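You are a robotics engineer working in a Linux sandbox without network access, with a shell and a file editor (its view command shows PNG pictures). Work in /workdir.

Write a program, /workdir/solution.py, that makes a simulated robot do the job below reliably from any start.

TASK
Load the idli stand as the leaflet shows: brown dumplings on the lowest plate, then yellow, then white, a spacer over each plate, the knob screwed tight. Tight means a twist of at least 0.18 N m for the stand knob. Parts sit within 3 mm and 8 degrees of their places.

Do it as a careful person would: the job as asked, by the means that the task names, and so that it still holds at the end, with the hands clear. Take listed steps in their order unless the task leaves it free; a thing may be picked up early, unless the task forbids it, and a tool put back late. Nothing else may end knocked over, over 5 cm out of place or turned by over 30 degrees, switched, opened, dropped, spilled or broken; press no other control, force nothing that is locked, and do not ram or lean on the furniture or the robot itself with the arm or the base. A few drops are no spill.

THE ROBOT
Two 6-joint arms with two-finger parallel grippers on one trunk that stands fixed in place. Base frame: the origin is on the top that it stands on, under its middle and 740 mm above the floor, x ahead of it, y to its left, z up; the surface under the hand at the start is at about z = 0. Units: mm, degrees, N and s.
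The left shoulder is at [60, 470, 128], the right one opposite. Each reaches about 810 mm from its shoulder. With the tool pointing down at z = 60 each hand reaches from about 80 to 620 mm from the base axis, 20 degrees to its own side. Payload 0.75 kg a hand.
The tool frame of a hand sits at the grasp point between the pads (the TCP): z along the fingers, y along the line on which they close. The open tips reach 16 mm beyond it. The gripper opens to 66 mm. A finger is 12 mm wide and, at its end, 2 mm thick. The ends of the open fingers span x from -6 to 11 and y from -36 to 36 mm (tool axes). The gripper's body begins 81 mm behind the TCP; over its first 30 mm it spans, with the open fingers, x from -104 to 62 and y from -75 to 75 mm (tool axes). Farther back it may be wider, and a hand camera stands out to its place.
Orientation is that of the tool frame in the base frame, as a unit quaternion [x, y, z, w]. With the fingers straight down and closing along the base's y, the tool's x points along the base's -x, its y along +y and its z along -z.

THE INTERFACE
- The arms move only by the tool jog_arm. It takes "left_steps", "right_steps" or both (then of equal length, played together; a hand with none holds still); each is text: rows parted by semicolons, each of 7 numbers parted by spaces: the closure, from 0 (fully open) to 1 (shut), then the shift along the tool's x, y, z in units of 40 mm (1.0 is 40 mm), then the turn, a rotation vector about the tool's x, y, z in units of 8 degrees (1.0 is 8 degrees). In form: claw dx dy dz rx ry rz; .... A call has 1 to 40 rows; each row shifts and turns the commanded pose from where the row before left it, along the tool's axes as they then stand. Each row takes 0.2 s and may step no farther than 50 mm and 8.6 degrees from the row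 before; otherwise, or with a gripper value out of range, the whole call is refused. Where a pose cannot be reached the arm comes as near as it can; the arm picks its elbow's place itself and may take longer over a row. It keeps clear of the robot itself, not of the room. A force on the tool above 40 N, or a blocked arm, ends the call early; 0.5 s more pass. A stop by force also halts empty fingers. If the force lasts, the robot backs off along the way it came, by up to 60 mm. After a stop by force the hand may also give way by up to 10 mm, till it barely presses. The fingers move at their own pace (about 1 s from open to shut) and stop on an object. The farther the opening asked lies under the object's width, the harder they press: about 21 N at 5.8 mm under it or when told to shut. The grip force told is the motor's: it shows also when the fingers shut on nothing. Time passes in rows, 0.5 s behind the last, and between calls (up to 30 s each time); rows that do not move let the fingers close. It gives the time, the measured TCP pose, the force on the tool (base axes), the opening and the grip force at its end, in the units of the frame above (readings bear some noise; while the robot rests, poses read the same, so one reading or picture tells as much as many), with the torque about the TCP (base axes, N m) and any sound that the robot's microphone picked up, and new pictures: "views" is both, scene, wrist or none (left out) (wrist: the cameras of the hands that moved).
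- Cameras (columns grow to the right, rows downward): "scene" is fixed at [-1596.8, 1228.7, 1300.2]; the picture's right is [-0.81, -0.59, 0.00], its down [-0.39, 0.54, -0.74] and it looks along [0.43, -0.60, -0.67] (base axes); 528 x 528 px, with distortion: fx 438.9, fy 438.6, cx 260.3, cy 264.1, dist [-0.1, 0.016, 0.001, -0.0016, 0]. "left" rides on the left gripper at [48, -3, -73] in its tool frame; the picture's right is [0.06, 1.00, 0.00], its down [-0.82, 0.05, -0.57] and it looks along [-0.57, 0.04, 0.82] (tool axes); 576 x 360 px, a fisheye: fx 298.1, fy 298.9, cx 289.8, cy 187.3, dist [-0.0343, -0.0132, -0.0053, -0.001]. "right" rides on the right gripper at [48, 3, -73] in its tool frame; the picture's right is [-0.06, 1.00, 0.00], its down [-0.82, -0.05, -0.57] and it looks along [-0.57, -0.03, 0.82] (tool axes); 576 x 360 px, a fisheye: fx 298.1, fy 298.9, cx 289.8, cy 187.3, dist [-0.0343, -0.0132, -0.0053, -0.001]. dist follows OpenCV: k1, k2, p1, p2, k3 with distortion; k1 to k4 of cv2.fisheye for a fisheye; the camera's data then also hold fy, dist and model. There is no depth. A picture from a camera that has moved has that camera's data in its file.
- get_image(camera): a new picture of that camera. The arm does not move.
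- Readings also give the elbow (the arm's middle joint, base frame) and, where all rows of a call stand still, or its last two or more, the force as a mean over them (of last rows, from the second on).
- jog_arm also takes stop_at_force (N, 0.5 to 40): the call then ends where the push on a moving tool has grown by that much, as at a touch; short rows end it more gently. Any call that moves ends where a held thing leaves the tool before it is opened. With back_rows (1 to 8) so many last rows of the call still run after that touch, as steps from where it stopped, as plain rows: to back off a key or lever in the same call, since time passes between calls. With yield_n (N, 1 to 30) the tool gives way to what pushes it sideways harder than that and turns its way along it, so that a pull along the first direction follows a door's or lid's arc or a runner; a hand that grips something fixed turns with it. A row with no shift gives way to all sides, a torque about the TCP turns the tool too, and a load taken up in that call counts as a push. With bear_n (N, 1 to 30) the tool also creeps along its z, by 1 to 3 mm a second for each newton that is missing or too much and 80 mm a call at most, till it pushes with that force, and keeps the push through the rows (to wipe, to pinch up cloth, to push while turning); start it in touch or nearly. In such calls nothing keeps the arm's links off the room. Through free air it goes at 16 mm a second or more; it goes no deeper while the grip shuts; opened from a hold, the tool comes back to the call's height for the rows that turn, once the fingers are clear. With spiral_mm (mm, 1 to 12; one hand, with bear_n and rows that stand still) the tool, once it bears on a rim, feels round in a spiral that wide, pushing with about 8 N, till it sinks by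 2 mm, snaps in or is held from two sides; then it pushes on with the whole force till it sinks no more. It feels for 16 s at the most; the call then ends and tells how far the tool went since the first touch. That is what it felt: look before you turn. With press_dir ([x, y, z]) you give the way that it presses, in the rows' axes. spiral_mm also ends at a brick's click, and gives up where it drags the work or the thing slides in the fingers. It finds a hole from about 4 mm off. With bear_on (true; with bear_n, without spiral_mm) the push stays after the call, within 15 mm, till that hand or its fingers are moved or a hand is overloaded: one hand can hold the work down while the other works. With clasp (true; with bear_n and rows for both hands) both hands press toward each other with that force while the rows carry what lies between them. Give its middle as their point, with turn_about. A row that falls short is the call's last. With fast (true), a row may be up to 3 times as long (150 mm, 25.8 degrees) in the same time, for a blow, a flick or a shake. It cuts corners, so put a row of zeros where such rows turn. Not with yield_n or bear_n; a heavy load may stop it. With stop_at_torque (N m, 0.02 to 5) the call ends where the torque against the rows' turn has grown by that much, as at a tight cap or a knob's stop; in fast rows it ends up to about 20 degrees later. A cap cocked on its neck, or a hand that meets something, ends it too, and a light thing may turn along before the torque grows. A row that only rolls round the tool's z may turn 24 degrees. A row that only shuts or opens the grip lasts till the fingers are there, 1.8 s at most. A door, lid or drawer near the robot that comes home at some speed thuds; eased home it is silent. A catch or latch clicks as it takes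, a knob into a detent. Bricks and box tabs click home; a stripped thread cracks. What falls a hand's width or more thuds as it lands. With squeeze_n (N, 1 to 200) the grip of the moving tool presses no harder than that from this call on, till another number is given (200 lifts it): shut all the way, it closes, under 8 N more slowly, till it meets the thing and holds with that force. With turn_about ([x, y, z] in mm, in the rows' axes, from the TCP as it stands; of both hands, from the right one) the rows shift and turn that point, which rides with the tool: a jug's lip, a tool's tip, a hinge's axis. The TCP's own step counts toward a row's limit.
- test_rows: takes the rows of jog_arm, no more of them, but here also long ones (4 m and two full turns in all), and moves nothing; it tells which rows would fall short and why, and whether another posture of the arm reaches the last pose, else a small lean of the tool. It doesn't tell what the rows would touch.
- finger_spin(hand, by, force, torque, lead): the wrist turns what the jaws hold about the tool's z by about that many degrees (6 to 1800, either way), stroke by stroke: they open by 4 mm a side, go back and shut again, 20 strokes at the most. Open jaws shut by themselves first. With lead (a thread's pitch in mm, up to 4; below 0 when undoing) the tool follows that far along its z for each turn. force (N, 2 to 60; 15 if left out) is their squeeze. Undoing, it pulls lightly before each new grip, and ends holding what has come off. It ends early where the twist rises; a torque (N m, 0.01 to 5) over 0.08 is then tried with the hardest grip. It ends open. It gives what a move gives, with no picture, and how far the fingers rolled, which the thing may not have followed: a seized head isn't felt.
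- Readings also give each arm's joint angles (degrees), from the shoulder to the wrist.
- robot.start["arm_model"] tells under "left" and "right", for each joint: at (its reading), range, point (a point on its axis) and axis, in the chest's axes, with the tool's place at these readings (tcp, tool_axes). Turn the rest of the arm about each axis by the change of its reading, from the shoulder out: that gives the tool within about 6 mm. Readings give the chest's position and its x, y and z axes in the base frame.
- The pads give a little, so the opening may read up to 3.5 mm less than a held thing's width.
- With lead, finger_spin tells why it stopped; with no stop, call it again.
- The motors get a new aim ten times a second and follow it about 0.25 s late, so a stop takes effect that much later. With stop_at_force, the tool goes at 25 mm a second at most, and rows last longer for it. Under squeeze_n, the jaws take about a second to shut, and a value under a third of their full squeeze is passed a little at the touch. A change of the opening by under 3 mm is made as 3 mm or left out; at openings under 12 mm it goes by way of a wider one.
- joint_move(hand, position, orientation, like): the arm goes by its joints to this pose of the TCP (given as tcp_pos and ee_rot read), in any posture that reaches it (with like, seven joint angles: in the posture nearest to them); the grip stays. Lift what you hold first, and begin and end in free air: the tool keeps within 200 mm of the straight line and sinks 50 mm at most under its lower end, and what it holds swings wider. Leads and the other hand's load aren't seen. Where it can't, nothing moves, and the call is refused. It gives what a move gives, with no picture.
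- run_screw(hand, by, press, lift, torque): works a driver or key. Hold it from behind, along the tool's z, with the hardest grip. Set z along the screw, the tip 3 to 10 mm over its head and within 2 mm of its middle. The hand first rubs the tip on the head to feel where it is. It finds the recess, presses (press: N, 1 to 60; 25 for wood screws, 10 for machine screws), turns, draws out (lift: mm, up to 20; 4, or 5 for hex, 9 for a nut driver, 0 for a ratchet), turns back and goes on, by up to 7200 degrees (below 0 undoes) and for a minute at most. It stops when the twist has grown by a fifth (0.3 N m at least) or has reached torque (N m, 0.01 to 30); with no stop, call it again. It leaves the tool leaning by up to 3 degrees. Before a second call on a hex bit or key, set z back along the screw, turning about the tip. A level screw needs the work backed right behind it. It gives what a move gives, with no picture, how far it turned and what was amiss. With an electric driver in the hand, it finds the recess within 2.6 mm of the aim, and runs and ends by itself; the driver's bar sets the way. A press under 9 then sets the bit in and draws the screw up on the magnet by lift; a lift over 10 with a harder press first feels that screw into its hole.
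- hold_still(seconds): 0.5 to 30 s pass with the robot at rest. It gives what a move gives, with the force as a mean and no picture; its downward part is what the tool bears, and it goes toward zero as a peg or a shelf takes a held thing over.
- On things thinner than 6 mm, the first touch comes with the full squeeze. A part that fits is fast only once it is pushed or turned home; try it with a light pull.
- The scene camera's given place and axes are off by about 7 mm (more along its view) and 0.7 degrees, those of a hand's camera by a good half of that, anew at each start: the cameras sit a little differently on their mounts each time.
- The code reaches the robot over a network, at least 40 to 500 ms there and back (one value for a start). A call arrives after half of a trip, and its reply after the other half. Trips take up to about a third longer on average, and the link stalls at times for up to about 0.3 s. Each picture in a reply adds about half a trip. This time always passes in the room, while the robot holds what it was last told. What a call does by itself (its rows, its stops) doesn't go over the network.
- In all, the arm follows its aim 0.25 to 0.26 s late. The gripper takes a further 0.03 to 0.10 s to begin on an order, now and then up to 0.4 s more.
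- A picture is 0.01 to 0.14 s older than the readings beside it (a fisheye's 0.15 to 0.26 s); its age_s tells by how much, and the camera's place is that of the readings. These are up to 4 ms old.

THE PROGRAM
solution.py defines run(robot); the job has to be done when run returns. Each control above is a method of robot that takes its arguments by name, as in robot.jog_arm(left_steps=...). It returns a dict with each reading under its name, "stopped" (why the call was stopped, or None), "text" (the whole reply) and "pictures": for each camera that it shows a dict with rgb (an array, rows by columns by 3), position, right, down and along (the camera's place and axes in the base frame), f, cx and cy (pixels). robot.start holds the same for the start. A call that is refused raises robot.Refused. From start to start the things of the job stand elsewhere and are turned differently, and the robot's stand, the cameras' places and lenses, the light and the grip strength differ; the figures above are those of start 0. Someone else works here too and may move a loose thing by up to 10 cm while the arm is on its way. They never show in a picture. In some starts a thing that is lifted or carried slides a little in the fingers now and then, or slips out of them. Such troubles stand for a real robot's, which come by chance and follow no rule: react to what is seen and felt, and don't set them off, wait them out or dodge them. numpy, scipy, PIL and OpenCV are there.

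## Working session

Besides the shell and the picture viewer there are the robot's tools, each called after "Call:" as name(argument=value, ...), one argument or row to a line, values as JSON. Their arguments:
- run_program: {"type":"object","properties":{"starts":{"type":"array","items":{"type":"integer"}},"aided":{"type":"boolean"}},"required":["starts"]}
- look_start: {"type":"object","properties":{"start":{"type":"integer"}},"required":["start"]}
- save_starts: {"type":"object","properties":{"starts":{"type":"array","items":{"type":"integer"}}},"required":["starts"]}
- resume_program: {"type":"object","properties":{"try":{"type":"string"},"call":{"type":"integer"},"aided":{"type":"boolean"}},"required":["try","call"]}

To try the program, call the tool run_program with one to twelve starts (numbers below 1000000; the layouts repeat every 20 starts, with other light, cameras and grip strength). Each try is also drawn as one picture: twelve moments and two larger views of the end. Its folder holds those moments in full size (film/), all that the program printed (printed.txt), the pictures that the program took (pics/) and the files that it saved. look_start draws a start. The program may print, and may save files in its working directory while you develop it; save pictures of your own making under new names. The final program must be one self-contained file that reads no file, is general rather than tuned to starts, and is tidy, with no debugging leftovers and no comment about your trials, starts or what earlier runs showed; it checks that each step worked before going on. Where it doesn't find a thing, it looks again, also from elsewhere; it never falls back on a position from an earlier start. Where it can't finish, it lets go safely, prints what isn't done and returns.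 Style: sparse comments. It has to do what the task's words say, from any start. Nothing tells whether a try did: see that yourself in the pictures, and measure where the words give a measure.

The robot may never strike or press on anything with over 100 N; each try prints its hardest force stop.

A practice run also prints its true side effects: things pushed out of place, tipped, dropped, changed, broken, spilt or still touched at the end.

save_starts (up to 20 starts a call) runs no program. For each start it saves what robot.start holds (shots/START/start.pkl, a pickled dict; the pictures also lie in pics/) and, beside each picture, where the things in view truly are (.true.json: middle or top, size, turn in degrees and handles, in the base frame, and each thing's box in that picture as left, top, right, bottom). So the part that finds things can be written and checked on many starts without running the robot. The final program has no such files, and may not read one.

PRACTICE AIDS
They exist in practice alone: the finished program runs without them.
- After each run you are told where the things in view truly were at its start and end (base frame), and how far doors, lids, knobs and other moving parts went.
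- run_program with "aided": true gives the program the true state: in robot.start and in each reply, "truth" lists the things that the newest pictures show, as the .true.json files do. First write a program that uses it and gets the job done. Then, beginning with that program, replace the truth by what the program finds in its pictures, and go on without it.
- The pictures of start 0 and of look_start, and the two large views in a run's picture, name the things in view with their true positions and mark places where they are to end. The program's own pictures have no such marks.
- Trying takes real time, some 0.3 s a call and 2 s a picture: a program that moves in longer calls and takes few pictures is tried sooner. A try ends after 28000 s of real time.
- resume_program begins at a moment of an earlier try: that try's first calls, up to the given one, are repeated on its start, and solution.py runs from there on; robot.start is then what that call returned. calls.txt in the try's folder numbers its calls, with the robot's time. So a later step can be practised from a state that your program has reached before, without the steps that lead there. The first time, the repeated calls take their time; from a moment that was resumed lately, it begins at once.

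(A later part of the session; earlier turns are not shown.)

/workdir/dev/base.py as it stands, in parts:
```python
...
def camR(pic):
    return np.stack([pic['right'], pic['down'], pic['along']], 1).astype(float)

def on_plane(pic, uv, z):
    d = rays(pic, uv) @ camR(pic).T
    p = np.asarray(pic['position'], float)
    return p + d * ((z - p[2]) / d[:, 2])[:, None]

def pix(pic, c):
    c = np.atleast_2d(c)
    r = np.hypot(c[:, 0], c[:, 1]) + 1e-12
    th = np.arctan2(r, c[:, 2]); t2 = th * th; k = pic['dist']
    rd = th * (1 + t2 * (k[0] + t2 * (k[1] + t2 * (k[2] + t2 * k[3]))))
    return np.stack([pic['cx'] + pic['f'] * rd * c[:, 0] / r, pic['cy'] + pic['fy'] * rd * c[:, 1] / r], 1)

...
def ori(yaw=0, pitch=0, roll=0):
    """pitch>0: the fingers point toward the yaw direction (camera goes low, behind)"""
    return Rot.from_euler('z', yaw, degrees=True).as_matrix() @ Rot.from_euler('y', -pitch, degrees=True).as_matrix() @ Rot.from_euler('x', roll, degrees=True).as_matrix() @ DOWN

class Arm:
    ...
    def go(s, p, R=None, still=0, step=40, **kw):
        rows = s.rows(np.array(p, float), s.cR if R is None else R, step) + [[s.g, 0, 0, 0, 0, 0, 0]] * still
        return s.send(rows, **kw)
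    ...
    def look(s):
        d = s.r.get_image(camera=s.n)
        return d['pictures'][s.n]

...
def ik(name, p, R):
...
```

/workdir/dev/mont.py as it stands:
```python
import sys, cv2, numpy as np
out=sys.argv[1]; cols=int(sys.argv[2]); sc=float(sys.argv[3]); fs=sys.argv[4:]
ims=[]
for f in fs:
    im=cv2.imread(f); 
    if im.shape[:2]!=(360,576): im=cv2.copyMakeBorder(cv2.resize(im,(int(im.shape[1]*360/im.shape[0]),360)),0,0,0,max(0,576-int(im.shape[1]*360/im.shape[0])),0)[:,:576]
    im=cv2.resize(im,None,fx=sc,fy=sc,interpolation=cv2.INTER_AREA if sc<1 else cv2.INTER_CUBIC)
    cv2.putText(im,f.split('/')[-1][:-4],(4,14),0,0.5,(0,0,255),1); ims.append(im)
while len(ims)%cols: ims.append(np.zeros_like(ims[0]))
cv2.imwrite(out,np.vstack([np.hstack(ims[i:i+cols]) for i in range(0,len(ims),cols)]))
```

View /workdir/tmp/m.png

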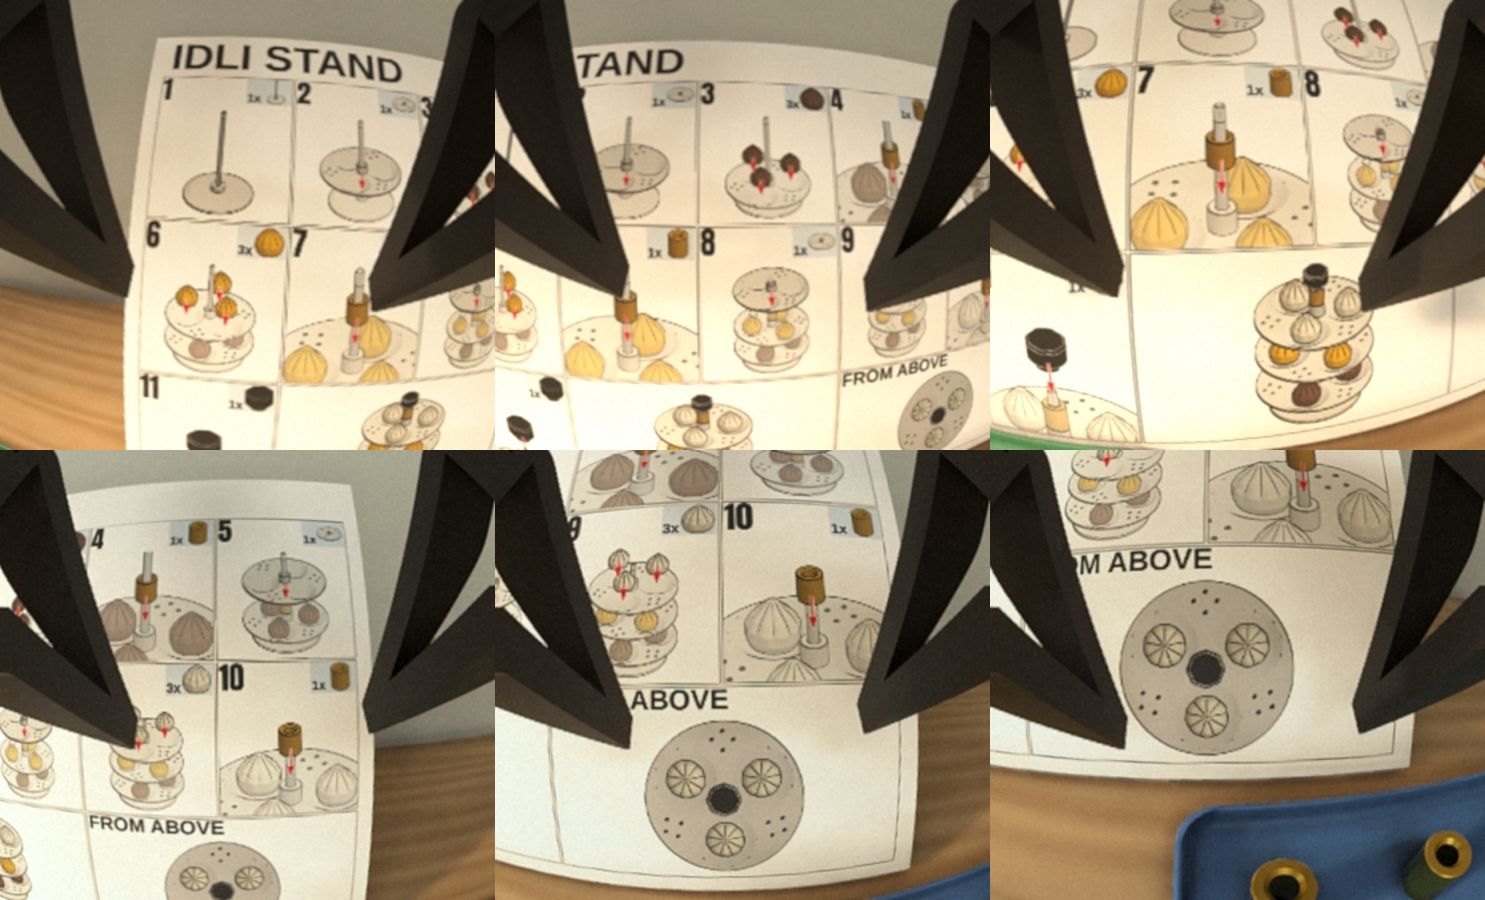

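View /workdir/tmp/m2.png

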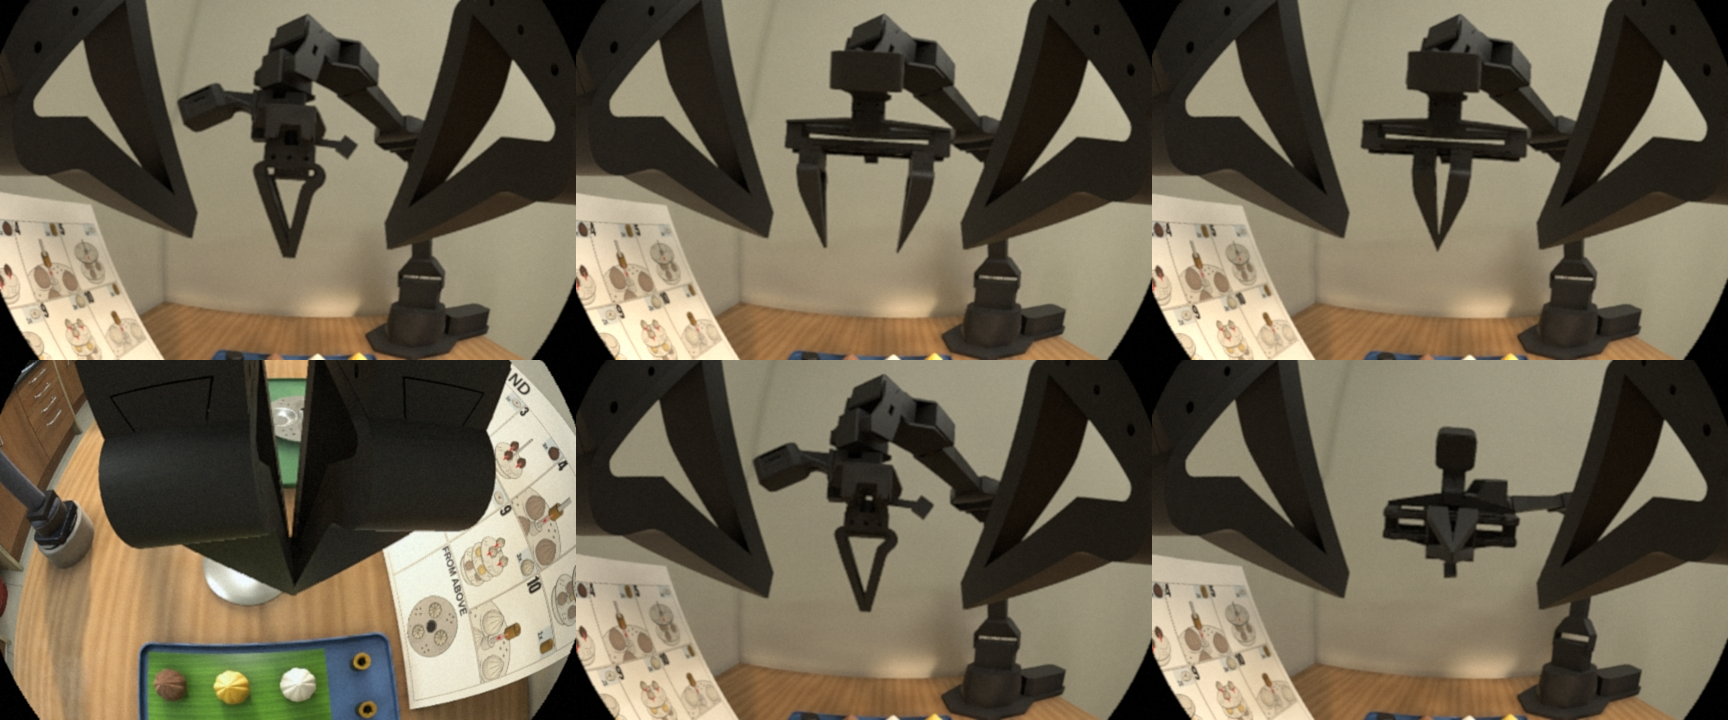

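```bash
cd /workdir
cat >> dev/base.py <<'E'

class Rec:
    def __init__(s, robot):
        s.r = robot; s.start = robot.start; s.Refused = robot.Refused; s.log = [('start', {}, robot.start)]
    def __getattr__(s, n):
        f = getattr(s.r, n)
        def g(**kw):
            d = f(**kw); s.log.append((n, kw, d)); return d
        return g
    def save(s): pickle.dump(s.log, open('log.pkl', 'wb'))
E
cat > dev/e3.py <<'E'
def run(robot):
    robot = Rec(robot)
    try: run2(robot)
    finally: robot.save()
def run2(robot):
    L = Arm(robot, 'left'); R = Arm(robot, 'right')
    L.go([280, 200, 230], ori(0, 0))
    pl = np.array([t['centre'] for t in robot.start['truth'] if t['name'] == 'idli plate'])
    c = pl.mean(0) if len(pl) == 3 else np.array([320, 220, 18.])
    rng = np.random.default_rng(1); n = 0
    while n < 36:
        yaw = rng.uniform(-120, 60); pitch = rng.uniform(-25, 35); roll = rng.uniform(-12, 12)
        Rm = ori(yaw, pitch, roll); look = c + [rng.uniform(-50, 50), rng.uniform(-60, 60), 0]
        d = Rm @ np.array([-0.25, 0, 0.97])
        p = look - d * rng.uniform(170, 300) - Rm @ np.array([48, 0, -73.])
        q, D = ik('left', p, Rm)
        if q is None or D > 590 or D < 260 or p[2] < 100 or p[1] < c[1] - 110 or abs(q[6]) > 150 or not 25 < q[5] < 115 or p[0] > c[0] + 110: continue
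        L.go(p, Rm, still=3); L.look(); n += 1
    p = np.array([c[0], c[1] - 100, 150.]); Rm = ori(-60, 25)
    L.go(p, Rm, still=3)
    for ax in range(3):
        for s in [2] * 5 + [-2] * 10 + [2] * 5:
            p[ax] += s; L.go(p, Rm)
E
cat dev/base.py dev/e3.py > solution.py
```

```text
(no output)
```

Call:
run_program(
  starts=[0,2,9],
  aided=true,
)

```text
start 0: the program ran to its end; ended at 196 s after 134 calls; force stops 0; side effects: none; picture: runs/004_start0/film.png
truly, at the start (base frame, mm): idli stand middle [298.0, -39.0, 92.0], turned -98.0 degrees; idli plate middle [249.0, 163.0, 18.0], turned -90.0 degrees; brass spacer middle [417.0, -178.0, 15.0], turned -89.0 degrees; brown dumpling middle [210.0, -198.0, 23.0], turned -89.0 degrees; brown dumpling middle [280.0, -272.0, 23.0], turned -89.0 degrees; brown dumpling middle [350.0, -346.0, 23.0], turned -89.0 degrees; idli plate middle [249.0, 327.0, 18.0], turned -90.0 degrees; brass spacer middle [418.0, -233.0, 15.0], turned -89.0 degrees; yellow dumpling middle [279.0, -197.0, 23.0], turned -89.0 degrees; yellow dumpling middle [349.0, -271.0, 23.0], turned -89.0 degrees; yellow dumpling middle [212.0, -348.0, 23.0], turned -89.0 degrees; idli plate middle [391.0, 245.0, 18.0], turned -90.0 degrees; brass spacer middle [418.0, -288.0, 15.0], turned -89.0 degrees; white dumpling middle [348.0, -196.0, 23.0], turned -89.0 degrees; white dumpling middle [211.0, -273.0, 23.0], turned -89.0 degrees; white dumpling middle [281.0, -347.0, 23.0], turned -89.0 degrees
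truly, at the end (base frame, mm): idli stand middle [298.0, -39.0, 92.0], turned -98.0 degrees; idli plate middle [249.0, 163.0, 18.0], turned -90.0 degrees; brass spacer middle [417.0, -178.0, 15.0], turned -89.0 degrees; brown dumpling middle [210.0, -198.0, 23.0], turned -89.0 degrees; brown dumpling middle [280.0, -272.0, 23.0], turned -89.0 degrees; brown dumpling middle [350.0, -346.0, 23.0], turned -89.0 degrees; idli plate middle [249.0, 327.0, 18.0], turned -90.0 degrees; brass spacer middle [418.0, -233.0, 15.0], turned -89.0 degrees; yellow dumpling middle [279.0, -197.0, 23.0], turned -89.0 degrees; yellow dumpling middle [349.0, -271.0, 23.0], turned -89.0 degrees; yellow dumpling middle [212.0, -348.0, 23.0], turned -89.0 degrees; idli plate middle [391.0, 245.0, 18.0], turned -90.0 degrees; brass spacer middle [418.0, -288.0, 15.0], turned -89.0 degrees; white dumpling middle [348.0, -196.0, 23.0], turned -89.0 degrees; white dumpling middle [211.0, -273.0, 23.0], turned -89.0 degrees; white dumpling middle [281.0, -347.0, 23.0], turned -89.0 degrees
6 -0.2] F [ 0.  -0.4 -3. ] w 66.1 q [52.4, -5.0, 0.0, 114.2, 5.1, 46.5, -10.4] None
left t 180.9 cmd [296.3 145.  160. ] err [-3.   0.6 -6.1] [-0.   0.6 -0.2] F [ 0.2  0.  -3.5] w 66.1 q [52.4, -5.0, 0.0, 113.8, 5.1, 47.0, -10.4] None
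left t 181.9 cmd [296.3 145.  158. ] err [-2.9  0.5 -3.6] [-0.   0.6 -0.2] F [ 0.9 -2.7 -1.6] w 66.1 q [52.4, -5.1, 0.0, 113.8, 5.1, 47.0, -10.4] None
left t 182.8 cmd [296.3 145.  156. ] err [-2.  -0.5 -0.9] [-0.3  0.3 -0.1] F [ 0.8 -1.7 -0.5] w 66.1 q [52.4, -5.1, 0.0, 113.8, 5.1, 46.5, -10.4] None
left t 183.8 cmd [296.3 145.  154. ] err [-1.5 -0.9  1.1] [-0.6  0.3 -0.1] F [ 1.3 -3.3  0.6] w 66.1 q [52.4, -5.1, 0.0, 113.9, 5.1, 46.2, -10.4] None
left t 184.8 cmd [296.3 145.  152. ] err [-1.1 -1.   2.8] [-0.7  0.  -0.2] F [ 1.3 -2.9  0.2] w 66.1 q [52.4, -5.1, 0.0, 114.0, 5.1, 45.8, -10.4] None
left t 185.8 cmd [296.3 145.  150. ] err [-1.4 -0.8  3.1] [-0.7  0.1 -0.1] F [ 1.5 -2.9  0.9] w 66.1 q [52.4, -5.1, 0.0, 114.3, 5.1, 45.5, -10.5] None
left t 186.8 cmd [296.3 145.  148. ] err [-1.3 -0.6  4.3] [-0.9 -0.1 -0. ] F [ 0.3 -2.7  1.5] w 66.1 q [52.4, -5.1, 0.0, 114.6, 5.1, 45.1, -10.5] None
left t 187.8 cmd [296.3 145.  146. ] err [-1.2 -0.7  5.3] [-0.9 -0.2 -0. ] F [ 0.7 -0.6  1.8] w 66.1 q [52.4, -5.1, 0.0, 114.8, 5.1, 44.7, -10.5] None
left t 188.8 cmd [296.3 145.  144. ] err [-0.8 -0.8  6.5] [-1.1 -0.3 -0. ] F [ 0.2 -1.5  2.8] w 66.1 q [52.4, -5.1, 0.0, 115.1, 5.2, 44.3, -10.5] None
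left t 189.7 cmd [296.3 145.  142. ] err [-1.1 -0.8  6.9] [-1.1 -0.4 -0. ] F [-0.7  0.2  2.4] w 66.1 q [52.4, -5.0, 0.0, 115.3, 5.2, 43.9, -10.5] None
left t 190.7 cmd [296.3 145.  140. ] err [-1.  -1.   6.7] [-1.1 -0.4 -0. ] F [-1.4 -1.5  2.7] w 66.1 q [52.4, -4.8, 0.0, 115.5, 5.3, 43.5, -10.6] None
left t 191.6 cmd [296.3 145.  142. ] err [-1.1 -0.8  4.4] [-1.1 -0.3 -0. ] F [-0.8  0.1  0.7] w 66.1 q [52.4, -4.8, 0.0, 115.6, 5.3, 43.6, -10.6] None
left t 192.6 cmd [296.3 145.  144. ] err [-1.6  0.1  1.8] [-0.9 -0.1 -0. ] F [-0.2  0.7 -1.3] w 66.1 q [52.4, -4.8, 0.0, 115.6, 5.2, 43.9, -10.6] None
left t 193.7 cmd [296.3 145.  146. ] err [-2.3  1.  -0.8] [-0.7  0.2 -0.1] F [-0.8  0.4 -1.3] w 66.1 q [52.4, -4.8, 0.0, 115.5, 5.2, 44.3, -10.6] None
left t 194.6 cmd [296.3 145.  148. ] err [-2.9  1.8 -3. ] [-0.3  0.3 -0.1] F [-1.2  1.3 -0.5] w 66.1 q [52.3, -4.8, 0.0, 115.5, 5.2, 44.6, -10.6] None
left t 195.6 cmd [296.3 145.  150. ] err [-2.4  1.  -2.4] [-0.3  0.3 -0.1] F [-1.3  0.6 -2.1] w 66.1 q [52.3, -4.8, 0.0, 115.0, 5.2, 45.1, -10.6] None

start 2: the program ran to its end; ended at 169 s after 134 calls; force stops 0; side effects: none; picture: runs/004_start2/film.png
truly, at the start (base frame, mm): idli stand middle [354.0, 32.0, 92.0], turned -103.0 degrees; idli plate middle [299.0, 213.0, 18.0], turned -90.0 degrees; brass spacer middle [475.0, -133.0, 15.0], turned -90.0 degrees; brown dumpling middle [268.0, -150.0, 23.0], turned -90.0 degrees; brown dumpling middle [337.0, -225.0, 23.0], turned -90.0 degrees; brown dumpling middle [406.0, -300.0, 23.0], turned -90.0 degrees; idli plate middle [299.0, 377.0, 18.0], turned -90.0 degrees; brass spacer middle [475.0, -188.0, 15.0], turned -90.0 degrees; yellow dumpling middle [337.0, -150.0, 23.0], turned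 -90.0 degrees; yellow dumpling middle [406.0, -225.0, 23.0], turned -90.0 degrees; yellow dumpling middle [268.0, -300.0, 23.0], turned -90.0 degrees; idli plate middle [441.0, 295.0, 18.0], turned -90.0 degrees; brass spacer middle [475.0, -243.0, 15.0], turned -90.0 degrees; white dumpling middle [406.0, -150.0, 23.0], turned -90.0 degrees; white dumpling middle [268.0, -225.0, 23.0], turned -90.0 degrees; white dumpling middle [337.0, -300.0, 23.0], turned -90.0 degrees
truly, at the end (base frame, mm): idli stand middle [281.0, 23.0, 92.0], turned -97.0 degrees; idli plate middle [299.0, 213.0, 18.0], turned -90.0 degrees; brass spacer middle [475.0, -133.0, 15.0], turned -90.0 degrees; brown dumpling middle [268.0, -150.0, 23.0], turned -90.0 degrees; brown dumpling middle [337.0, -225.0, 23.0], turned -90.0 degrees; brown dumpling middle [406.0, -300.0, 23.0], turned -90.0 degrees; idli plate middle [299.0, 377.0, 18.0], turned -90.0 degrees; brass spacer middle [475.0, -188.0, 15.0], turned -90.0 degrees; yellow dumpling middle [337.0, -150.0, 23.0], turned -90.0 degrees; yellow dumpling middle [406.0, -225.0, 23.0], turned -90.0 degrees; yellow dumpling middle [268.0, -300.0, 23.0], turned -90.0 degrees; idli plate middle [441.0, 295.0, 18.0], turned -90.0 degrees; brass spacer middle [475.0, -243.0, 15.0], turned -90.0 degrees; white dumpling middle [406.0, -150.0, 23.0], turned -90.0 degrees; white dumpling middle [268.0, -225.0, 23.0], turned -90.0 degrees; white dumpling middle [337.0, -300.0, 23.0], turned -90.0 degrees
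1 -1.  -3.8] w 66.0 q [39.9, -4.9, 0.0, 114.0, 11.8, 48.5, -26.3] None
left t 156.7 cmd [346.3 195.  160. ] err [-3.8 -1.1 -6.7] [ 0.1  0.8 -0.3] F [ 1.1  0.  -3.5] w 66.0 q [39.9, -5.0, 0.0, 113.9, 11.8, 48.8, -26.3] None
left t 157.5 cmd [346.3 195.  158. ] err [-3.4 -1.  -4. ] [ 0.1  0.8 -0.3] F [ 1.  -1.8 -2. ] w 66.0 q [39.9, -5.1, 0.0, 113.8, 11.7, 48.9, -26.3] None
left t 158.3 cmd [346.3 195.  156. ] err [-1.8 -1.  -1.6] [-0.2  0.4  0. ] F [ 0.4 -0.3 -1.5] w 66.0 q [39.7, -5.1, 0.0, 113.8, 11.7, 48.5, -26.3] None
left t 159.1 cmd [346.3 195.  154. ] err [-1.  -1.6  0.8] [-0.3  0.1 -0.1] F [-0.1 -1.4  0.1] w 66.0 q [39.7, -5.1, 0.0, 113.8, 11.7, 48.1, -26.3] None
left t 159.9 cmd [346.3 195.  152. ] err [ 0.2 -2.3  3. ] [-0.6 -0.1  0. ] F [ 1.4 -2.3  1.7] w 66.0 q [39.7, -5.1, 0.0, 113.9, 11.8, 47.7, -26.5] None
left t 160.7 cmd [346.3 195.  150. ] err [-0.2 -2.   3.5] [-0.7 -0.2  0.1] F [ 1.3 -1.6  2.4] w 66.0 q [39.7, -5.1, 0.0, 114.3, 11.9, 47.3, -26.6] None
left t 161.4 cmd [346.3 195.  148. ] err [-0.5 -1.7  4.1] [-0.7 -0.2  0.1] F [ 0.9 -2.1  2.1] w 66.0 q [39.7, -5.1, 0.0, 114.5, 12.0, 46.9, -26.6] None
left t 162.2 cmd [346.3 195.  146. ] err [-0.1 -1.9  5.5] [-0.8 -0.4  0. ] F [ 0.5 -0.9  3.1] w 66.0 q [39.7, -5.1, 0.0, 114.7, 12.0, 46.5, -26.7] None
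left t 163.0 cmd [346.3 195.  144. ] err [ 0.3 -2.3  5.5] [-0.8 -0.4  0. ] F [-0.3 -0.7  2.7] w 66.0 q [39.7, -4.9, 0.0, 115.0, 12.1, 46.1, -26.8] None
left t 163.9 cmd [346.3 195.  142. ] err [-0.  -1.8  5.9] [-0.8 -0.5  0.2] F [-0.5 -1.2  3.3] w 66.0 q [39.7, -4.8, 0.0, 115.2, 12.1, 45.7, -26.8] None
left t 164.6 cmd [346.3 195.  140. ] err [ 0.1 -1.7  6.4] [-0.8 -0.5  0.2] F [0.3 0.2 3.1] w 66.0 q [39.7, -4.8, 0.0, 115.5, 12.2, 45.4, -26.8] None
left t 165.4 cmd [346.3 195.  142. ] err [-0.7 -1.3  3.9] [-0.7 -0.3  0.2] F [-1.7  1.   0.7] w 66.0 q [39.7, -4.8, 0.0, 115.5, 12.2, 45.6, -26.9] None
left t 166.2 cmd [346.3 195.  144. ] err [-1.4 -0.7  1.5] [-0.5 -0.   0. ] F [-1.1 -0.3 -0.2] w 66.0 q [39.7, -4.8, 0.0, 115.5, 12.2, 45.9, -26.9] None
left t 167.0 cmd [346.3 195.  146. ] err [-2.2 -0.5 -0.8] [-0.4  0.2  0. ] F [-2.6  1.  -1.8] w 66.0 q [39.7, -4.8, 0.0, 115.5, 12.2, 46.2, -26.9] None
left t 167.8 cmd [346.3 195.  148. ] err [-2.6 -0.1 -2.4] [-0.3  0.3 -0.1] F [-1.9  2.3 -2.2] w 66.0 q [39.7, -4.8, 0.0, 115.3, 12.2, 46.7, -26.9] None
left t 168.6 cmd [346.3 195.  150. ] err [-2.9  0.3 -4.3] [-0.1  0.5 -0.1] F [-2.4  1.  -1.9] w 66.0 q [39.7, -4.8, 0.0, 115.2, 12.1, 46.9, -26.9] None

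start 9: the program ran to its end; ended at 185 s after 134 calls; force stops 0; side effects: none; picture: runs/004_start9/film.png
truly, at the start (base frame, mm): idli stand middle [319.0, -24.0, 92.0], turned -109.0 degrees; idli plate middle [249.0, 163.0, 18.0], turned -90.0 degrees; brass spacer middle [425.0, -183.0, 15.0], turned -90.0 degrees; brown dumpling middle [218.0, -200.0, 23.0], turned -90.0 degrees; brown dumpling middle [287.0, -275.0, 23.0], turned -90.0 degrees; brown dumpling middle [356.0, -350.0, 23.0], turned -90.0 degrees; idli plate middle [249.0, 327.0, 18.0], turned -90.0 degrees; brass spacer middle [425.0, -238.0, 15.0], turned -90.0 degrees; yellow dumpling middle [287.0, -200.0, 23.0], turned -90.0 degrees; yellow dumpling middle [356.0, -275.0, 23.0], turned -90.0 degrees; yellow dumpling middle [218.0, -350.0, 23.0], turned -90.0 degrees; idli plate middle [391.0, 245.0, 18.0], turned -90.0 degrees; brass spacer middle [425.0, -293.0, 15.0], turned -90.0 degrees; white dumpling middle [356.0, -200.0, 23.0], turned -90.0 degrees; white dumpling middle [218.0, -275.0, 23.0], turned -90.0 degrees; white dumpling middle [287.0, -350.0, 23.0], turned -90.0 degrees
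truly, at the end (base frame, mm): idli stand middle [319.0, -24.0, 92.0], turned -109.0 degrees; idli plate middle [249.0, 163.0, 18.0], turned -90.0 degrees; brass spacer middle [425.0, -183.0, 15.0], turned -90.0 degrees; brown dumpling middle [218.0, -200.0, 23.0], turned -90.0 degrees; brown dumpling middle [287.0, -275.0, 23.0], turned -90.0 degrees; brown dumpling middle [356.0, -350.0, 23.0], turned -90.0 degrees; idli plate middle [249.0, 327.0, 18.0], turned -90.0 degrees; brass spacer middle [425.0, -238.0, 15.0], turned -90.0 degrees; yellow dumpling middle [287.0, -200.0, 23.0], turned -90.0 degrees; yellow dumpling middle [356.0, -275.0, 23.0], turned -90.0 degrees; yellow dumpling middle [218.0, -350.0, 23.0], turned -90.0 degrees; idli plate middle [391.0, 245.0, 18.0], turned -90.0 degrees; brass spacer middle [425.0, -293.0, 15.0], turned -90.0 degrees; white dumpling middle [356.0, -200.0, 23.0], turned -90.0 degrees; white dumpling middle [218.0, -275.0, 23.0], turned -90.0 degrees; white dumpling middle [287.0, -350.0, 23.0], turned -90.0 degrees
6.5] [0.3 0.5 0. ] F [-0.3  0.  -3. ] w 66.0 q [52.5, -4.9, 0.0, 114.1, 4.6, 46.6, -9.8] None
left t 171.1 cmd [296.3 145.  160. ] err [-2.9  1.3 -4.6] [ 0.3  0.4 -0. ] F [ 0.4 -0.4 -3.3] w 66.0 q [52.5, -5.2, 0.0, 113.7, 4.5, 47.3, -9.8] None
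left t 172.1 cmd [296.3 145.  158. ] err [-2.1  0.6 -2. ] [ 0.1  0.3 -0. ] F [-0.1 -1.4 -1.7] w 66.0 q [52.5, -5.2, 0.0, 113.6, 4.5, 47.1, -9.8] None
left t 172.9 cmd [296.3 145.  156. ] err [-1.3 -0.4  0.7] [-0.3 -0.   0.1] F [ 3.1 -1.9  1.2] w 66.0 q [52.5, -5.2, 0.0, 113.6, 4.5, 46.6, -9.8] None
left t 173.8 cmd [296.3 145.  154. ] err [-0.3 -1.4  2.8] [-0.7 -0.3  0. ] F [ 2.4 -2.2  1.6] w 66.0 q [52.5, -5.2, 0.0, 113.7, 4.5, 46.0, -9.8] None
left t 174.8 cmd [296.3 145.  152. ] err [-0.2 -1.3  4.4] [-0.8 -0.4  0. ] F [ 0.9 -2.7  2.1] w 66.0 q [52.5, -5.2, 0.0, 113.9, 4.5, 45.8, -9.8] None
left t 175.7 cmd [296.3 145.  150. ] err [-0.8 -0.5  4.2] [-0.7 -0.3  0.2] F [ 1.3 -3.1  2.4] w 66.0 q [52.5, -5.2, 0.0, 114.3, 4.5, 45.4, -9.8] None
left t 176.6 cmd [296.3 145.  148. ] err [-0.5 -0.6  5.3] [-0.8 -0.4  0.2] F [ 1.9 -1.4  3.3] w 66.0 q [52.5, -5.2, 0.0, 114.5, 4.6, 45.1, -9.9] None
left t 177.5 cmd [296.3 145.  146. ] err [-0.4 -0.4  5.9] [-0.9 -0.4  0.2] F [ 0.6 -0.6  1.6] w 66.0 q [52.5, -5.2, 0.0, 114.8, 4.6, 44.7, -9.9] None
left t 178.4 cmd [296.3 145.  144. ] err [-0.9  0.   6.3] [-1.  -0.5  0.2] F [-0.5 -0.8  2.1] w 66.0 q [52.5, -5.2, 0.0, 115.2, 4.6, 44.2, -9.9] None
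left t 179.3 cmd [296.3 145.  142. ] err [-0.5 -0.6  7.1] [-1.1 -0.6  0.3] F [-0.6 -0.7  2.3] w 66.0 q [52.5, -5.0, 0.0, 115.3, 4.6, 43.9, -9.9] None
left t 180.2 cmd [296.3 145.  140. ] err [-0.6 -0.4  6. ] [-1.1 -0.7  0.1] F [-0.4 -0.2  3.1] w 66.0 q [52.5, -4.9, 0.0, 115.7, 4.7, 43.3, -10.0] None
left t 181.1 cmd [296.3 145.  142. ] err [-1.   0.   3.6] [-0.9 -0.4  0.2] F [ 1.  -0.7  1.8] w 66.0 q [52.5, -4.9, 0.0, 115.7, 4.7, 43.5, -10.0] None
left t 182.0 cmd [296.3 145.  144. ] err [-1.8  1.1  0.9] [-0.6 -0.3  0.2] F [-2.1  1.3 -1. ] w 66.0 q [52.5, -4.9, 0.0, 115.7, 4.7, 43.9, -10.0] None
left t 182.9 cmd [296.3 145.  146. ] err [-2.2  1.6 -0.6] [-0.4  0.   0.1] F [-2.7  2.6 -2.1] w 66.0 q [52.5, -4.9, 0.0, 115.5, 4.7, 44.4, -10.1] None
left t 183.8 cmd [296.3 145.  148. ] err [-2.4  1.8 -1.8] [-0.2  0.2  0.1] F [-1.4  1.8 -2.4] w 66.0 q [52.5, -4.9, 0.0, 115.3, 4.7, 44.8, -10.1] None
left t 184.7 cmd [296.3 145.  150. ] err [-2.6  1.7 -2.5] [-0.   0.2  0.1] F [-2.1  1.4 -1.6] w 66.0 q [52.5, -4.9, 0.0, 115.1, 4.7, 45.2, -10.1] None
```

```bash
ls /workdir/runs
```

```text
002_start0
003_start0
004_start0
004_start2
004_start9
```

```bash
cd /workdir
cat > dev/holes.py <<'E'
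from base import *
def spots(rgb):
    g = np.log(rgb.astype(np.float32).mean(2) + 12)
    out = []
    sig = [1.0, 1.5, 2.2, 3.3, 5.0]
    st = []
    for s in sig:
        b = cv2.GaussianBlur(g, (0, 0), s)
        xx = cv2.Sobel(b, -1, 2, 0, ksize=3) / 4; yy = cv2.Sobel(b, -1, 0, 2, ksize=3) / 4; xy = cv2.Sobel(b, -1, 1, 1, ksize=3) / 4
        lo = (xx + yy) / 2 - np.sqrt(((xx - yy) / 2) ** 2 + xy ** 2)
        st.append(lo * s * s)
    st = np.array(st); best = st.max(0); k = st.argmax(0)
    pk = (best == cv2.dilate(best, np.ones((5, 5)))) & (best > 0.045)
    for v, u in zip(*np.nonzero(pk)):
        if not (2 < u < 573 and 2 < v < 357): continue
        a = st[k[v, u]]
        du = np.clip((a[v, u - 1] - a[v, u + 1]) / (2 * (a[v, u - 1] + a[v, u + 1] - 2 * a[v, u]) - 1e-9), -1, 1)
        dv = np.clip((a[v - 1, u] - a[v + 1, u]) / (2 * (a[v - 1, u] + a[v + 1, u] - 2 * a[v, u]) - 1e-9), -1, 1)
        out.append([u + du, v + dv, sig[k[v, u]], best[v, u]])
    return np.array(out).reshape(-1, 4)
def load(run):
    log = pickle.load(open(f'/workdir/runs/{run}/log.pkl', 'rb')); out = []; last = None
    for n, kw, d in log:
        if 'left_tcp_pos' in d: last = d
        if n != 'start':
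            for c, p in (d.get('pictures') or {}).items():
                out.append((c, p, last))
    return log, out
if __name__ == '__main__':
    log, ps = load('004_start9')
    ims = []
    for c, p, d in ps[:4]:
        im = p['rgb'].copy()
        for u, v, s, b in spots(im): cv2.circle(im, (int(round(u)), int(round(v))), int(s * 2 + 2), (255, 0, 0), 1)
        ims.append(im)
    cv2.imwrite('/workdir/tmp/m.png', np.vstack([np.hstack(ims[:2]), np.hstack(ims[2:])])[:, :, ::-1])
    print(log[0][2]['truth'][:2]); print(log[5][2].get('truth'))
E
cd dev; python3 holes.py | cut -c1-900
```

```text
[{'name': 'idli stand', 'centre': [319.0, -24.0, 92.0], 'size': [120.0, 120.0, 184.0], 'yaw': -109.0, 'tilt': 0, 'foot_top_z': [0.0, 184.0]}, {'name': 'idli plate', 'centre': [249.0, 163.0, 18.0], 'size': [152.0, 150.0, 28.0], 'yaw': -90.0, 'tilt': 0, 'foot_top_z': [4.0, 32.0]}]
[{'name': 'idli stand', 'centre': [319.0, -24.0, 92.0], 'size': [120.0, 120.0, 184.0], 'yaw': -109.0, 'tilt': 0, 'foot_top_z': [0.0, 184.0]}, {'name': 'idli plate', 'centre': [249.0, 163.0, 18.0], 'size': [152.0, 150.0, 28.0], 'yaw': -90.0, 'tilt': 0, 'foot_top_z': [4.0, 32.0]}, {'name': 'brass spacer', 'centre': [425.0, -183.0, 15.0], 'size': [19.0, 19.0, 22.0], 'yaw': -90.0, 'tilt': 0, 'foot_top_z': [4.0, 26.0]}, {'name': 'brown dumpling', 'centre': [218.0, -200.0, 23.0], 'size': [37.0, 37.0, 37.0], 'yaw': -90.0, 'tilt': 0, 'foot_top_z': [4.0, 41.0]}, {'name': 'brown dumpling', 'centre': [287.0, -275.0, 23.0], 'size': [37.0, 37.0, 37.0], 'yaw': -90.0, 'tilt': 0, 'foot_top_z': [4.0, 41.0]}, {'name': 'brown dumpling', 'centre': [356.0, -350.0, 23.0], 'size': [37.0, 37.0, 37.0], 'yaw': -90.0, 'tilt': 0, 'foot_top_z': [4.0, 41.0]}, {'name': 'idli plate', 'centre': [249.0, 327.0, 18.0], 'si
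```

View /workdir/tmp/m.png

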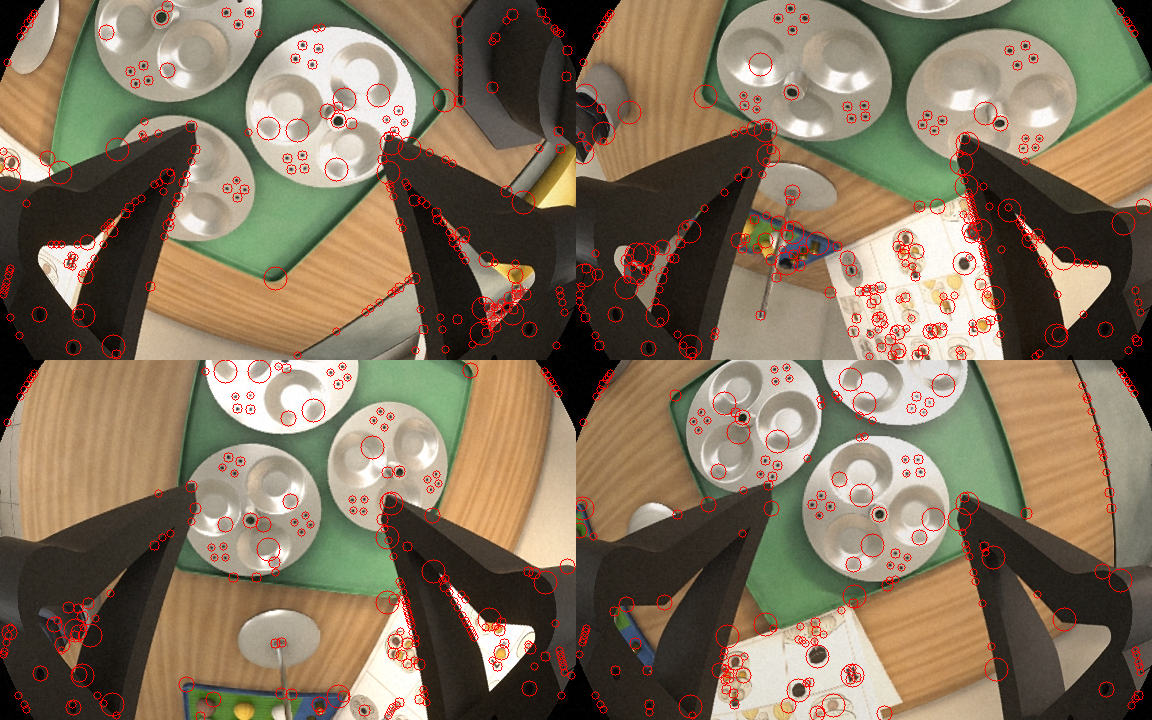

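```bash
cd /workdir/dev; cat > t1.py <<'E'
from holes import *
np.set_printoptions(precision=1,suppress=True,linewidth=150)
log, ps = load('004_start9')
p=ps[3][1]; s=spots(p['rgb']); m=(np.hypot(s[:,0]-300,s[:,1]-148)<70)&(s[:,2]<2)
P=on_plane(p,s[m,:2],16)[:,:2]; c=P.mean(0); print(c, len(P))
d=P-c; r=np.hypot(*d.T); a=np.degrees(np.arctan2(d[:,1],d[:,0])); o=np.argsort(a); print(np.c_[r,a][o].T)
print(on_plane(p,[[300,69],[300,221]],16))
E
python3 t1.py
```

```text
[391.2 239.1] 12
[[  58.3   47.6   65.6   58.3   58.4   65.4   47.7   58.5   58.3   65.5   47.6   58.4]
 [-132.  -122.3 -122.3 -112.3  -11.9   -2.4   -2.1    7.5  108.1  117.6  118.   127.6]]
[[316.9 272.3  16. ]
 [458.9 206.4  16. ]]
```

```bash
cd /workdir/dev; cat > cal1.py <<'E'
from holes import *
from scipy.optimize import least_squares
from scipy.spatial import cKDTree
np.set_printoptions(precision=2,suppress=True,linewidth=170)
def pattern(r1=48,r2=66,r3=58,a=10):
    return np.array([[r*np.cos(np.radians(b+k*120)),r*np.sin(np.radians(b+k*120))] for k in range(3) for r,b in [(r1,0),(r2,0),(r3,a),(r3,-a)]])
def proj(pic,x,P):
    R=Rot.from_rotvec(np.radians(x[3:6])).as_matrix()@camR(pic)
    return pix(pic,(P-pic['position']-x[:3])@R)
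def world(cs,pat,z=16): return np.vstack([np.c_[pat+c[:2],np.full(12,z)] for c in cs])
res={}
for run in ['004_start0','004_start2','004_start9']:
    log,ps=load(run); cs=[np.array(t['centre']) for t in log[0][2]['truth'] if t['name']=='idli plate']
    W=world(cs,pattern()); out=[]
    for c,p,d in ps:
        s=spots(p['rgb']); s=s[s[:,2]<2.5]; T=cKDTree(s[:,:2])
        Q=on_plane(p,s[:,:2],16)[:,:2]; best=None
        D=(Q[:,None]-W[None,:,:2]).reshape(-1,2); D=D[np.hypot(*D.T)<45]
        cnt=np.array([len(x) for x in cKDTree(D).query_ball_point(D,3.5)])
        for i in np.argsort(-cnt)[:12:3]:
            x=np.r_[-D[i],0,0,0,0]
            for tol in [5,4,3,2,1.5,1.0]:
                dd,ii=T.query(proj(p,x,W)); m=dd<tol
                if m.sum()<4: break
                x=least_squares(lambda x:np.r_[(proj(p,x,W[m])-s[ii[m],:2]).ravel(),x[:3]/100,x[3:]/20],x,loss='soft_l1').x
            if best is None or m.sum()>best[0]: best=(m.sum(),x,m,s[ii[m],:2])
        n,x,m,uv=best
        e=np.sqrt(((proj(p,x,W[m])-uv)**2).sum(1).mean()) if n else 9
        if n>=14: out.append(dict(pic={k:v for k,v in p.items() if k!='rgb'},d={k:v for k,v in d.items() if k not in('pictures','truth','text')},idx=np.nonzero(m)[0],uv=uv,x=x,cs=cs))
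        if run=='004_start9' and len(out)<14: print(n,round(e,2),x,d['left_joint angles'])
    res[run]=out; X=np.array([o['x'] for o in out]); print(run,len(out),X.mean(0),X.std(0))
pickle.dump(res,open('cal1.pkl','wb'))
E
python3 cal1.py
```

```text
004_start0 31 [ 2.14 -4.54  0.89  1.47 -2.5   0.49] [1.51 5.28 2.61 0.81 0.7  0.4 ]
004_start2 36 [-0.03 -1.16 -1.41  0.5  -0.27  1.  ] [1.14 1.3  0.78 0.38 0.63 0.18]
23 0.57 [1.43 1.2  0.87 0.53 0.54 2.51] [48.7, -14.6, 0.0, 115.2, 0.4, 80.5, 76.9]
7 0.53 [  2.8  -18.2   21.03   6.13   1.65   0.54] [35.5, -21.8, 0.0, 130.1, 17.3, 53.5, -34.0]
30 0.51 [0.42 0.05 1.61 0.28 0.62 2.66] [57.2, -7.7, 0.0, 98.3, -9.3, 94.5, -26.3]
27 0.55 [ 1.85 -2.05  2.53  1.02  0.47  2.37] [38.7, 15.8, 0.0, 71.9, 1.1, 110.1, 10.6]
28 0.49 [ 1.27  2.02  0.68 -0.18  1.9   2.35] [32.9, -17.1, 0.0, 111.1, 7.0, 85.5, -80.5]
27 0.54 [1.12 0.83 2.06 0.49 0.32 2.47] [46.6, 5.5, 0.0, 88.5, -1.3, 97.9, 32.7]
23 0.5 [ 0.12  1.68  0.17 -1.12  2.35  1.92] [18.0, -17.8, 0.0, 120.5, 24.5, 67.8, -82.0]
16 0.46 [-2.94  2.2   1.41 -0.23 -0.44  2.74] [52.1, 3.0, 0.0, 101.7, -18.0, 86.9, -32.2]
17 0.57 [-0.04  1.82  1.95  0.11 -0.18  2.61] [48.5, 14.4, 0.0, 92.3, -12.3, 94.4, -22.1]
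15 0.49 [ 0.3   0.44  1.29 -0.16  1.91  2.5 ] [39.4, -11.5, 0.0, 116.7, 4.2, 59.7, -42.6]
27 0.55 [ 1.57 -0.35  0.39  1.05  0.49  2.6 ] [52.5, -13.0, 0.0, 105.1, -0.4, 89.8, 93.3]
21 0.57 [ 2.99  2.11  0.23  0.06 -0.64  2.82] [72.5, -7.1, 0.0, 123.0, -27.8, 74.9, 112.7]
20 0.43 [4.17 1.08 2.79 0.88 1.29 2.2 ] [34.4, 8.4, 0.0, 99.0, 15.5, 89.2, 60.2]
25 0.45 [2.82 1.39 2.47 0.69 1.09 2.36] [40.9, 0.5, 0.0, 104.1, 12.5, 83.9, 44.0]
004_start9 34 [1.49 1.1  1.28 0.2  0.91 2.55] [1.61 1.05 0.86 0.49 0.75 0.22]
```

```bash
cd /workdir/dev; cat > cal2.py <<'E'
from holes import *
from scipy.optimize import least_squares
np.set_printoptions(precision=2,suppress=True,linewidth=170)
res=pickle.load(open('cal1.pkl','rb'))
def pattern(r1=48,r2=66,r3=58,a=10):
    return np.array([[r*np.cos(np.radians(b+k*120)),r*np.sin(np.radians(b+k*120))] for k in range(3) for r,b in [(r1,0),(r2,0),(r3,a),(r3,-a)]])
def proj(pic,x,P):
    R=Rot.from_rotvec(np.radians(x[3:6])).as_matrix()@camR(pic)
    return pix(pic,(P-pic['position']-x[:3])@R)
for run,obs in res.items():
    obs=[o for o in obs if np.abs(o['x'][:3]).max()<12]
    cs=np.array(obs[0]['cs'],float)
    def W(y): return np.vstack([np.c_[pattern(*y[:4])+c[:2]+y[4+2*i:6+2*i],np.full(12,16.)] for i,c in enumerate(cs)])
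    def f(z):
        w=W(z); out=[z[4:10]*3]
        for i,o in enumerate(obs): out.append((proj(dict(o['pic'],cx=o['pic']['cx']+z[10],cy=o['pic']['cy']+z[11]),z[12+6*i:18+6*i],w[o['idx']])-o['uv']).ravel())
        return np.concatenate(out)
    z=np.r_[48,66,58,10,np.zeros(8),np.concatenate([o['x'] for o in obs])]
    r=least_squares(f,z,loss='soft_l1',f_scale=0.3,max_nfev=15); print(run,r.x[:12],np.sqrt((r.fun**2).mean()))
    for i,o in enumerate(obs): o['x']=r.x[12+6*i:18+6*i]; o['W']=W(r.x)[o['idx']]
    res[run]=obs
pickle.dump(res,open('cal2.pkl','wb'))
E
python3 cal2.py
```

```text
004_start0 [48.   65.99 58.82  9.79  0.03  0.03 -0.05 -0.01  0.02 -0.02  1.14  0.46] 0.08662502991378991
004_start2 [47.99 65.98 58.82  9.8   0.01  0.02 -0.03 -0.01  0.02 -0.01  1.42  0.3 ] 0.0890282251385532
004_start9 [47.99 65.98 58.81  9.8   0.01  0.02 -0.03 -0.    0.01 -0.02  1.29  0.37] 0.10456530153761161
```

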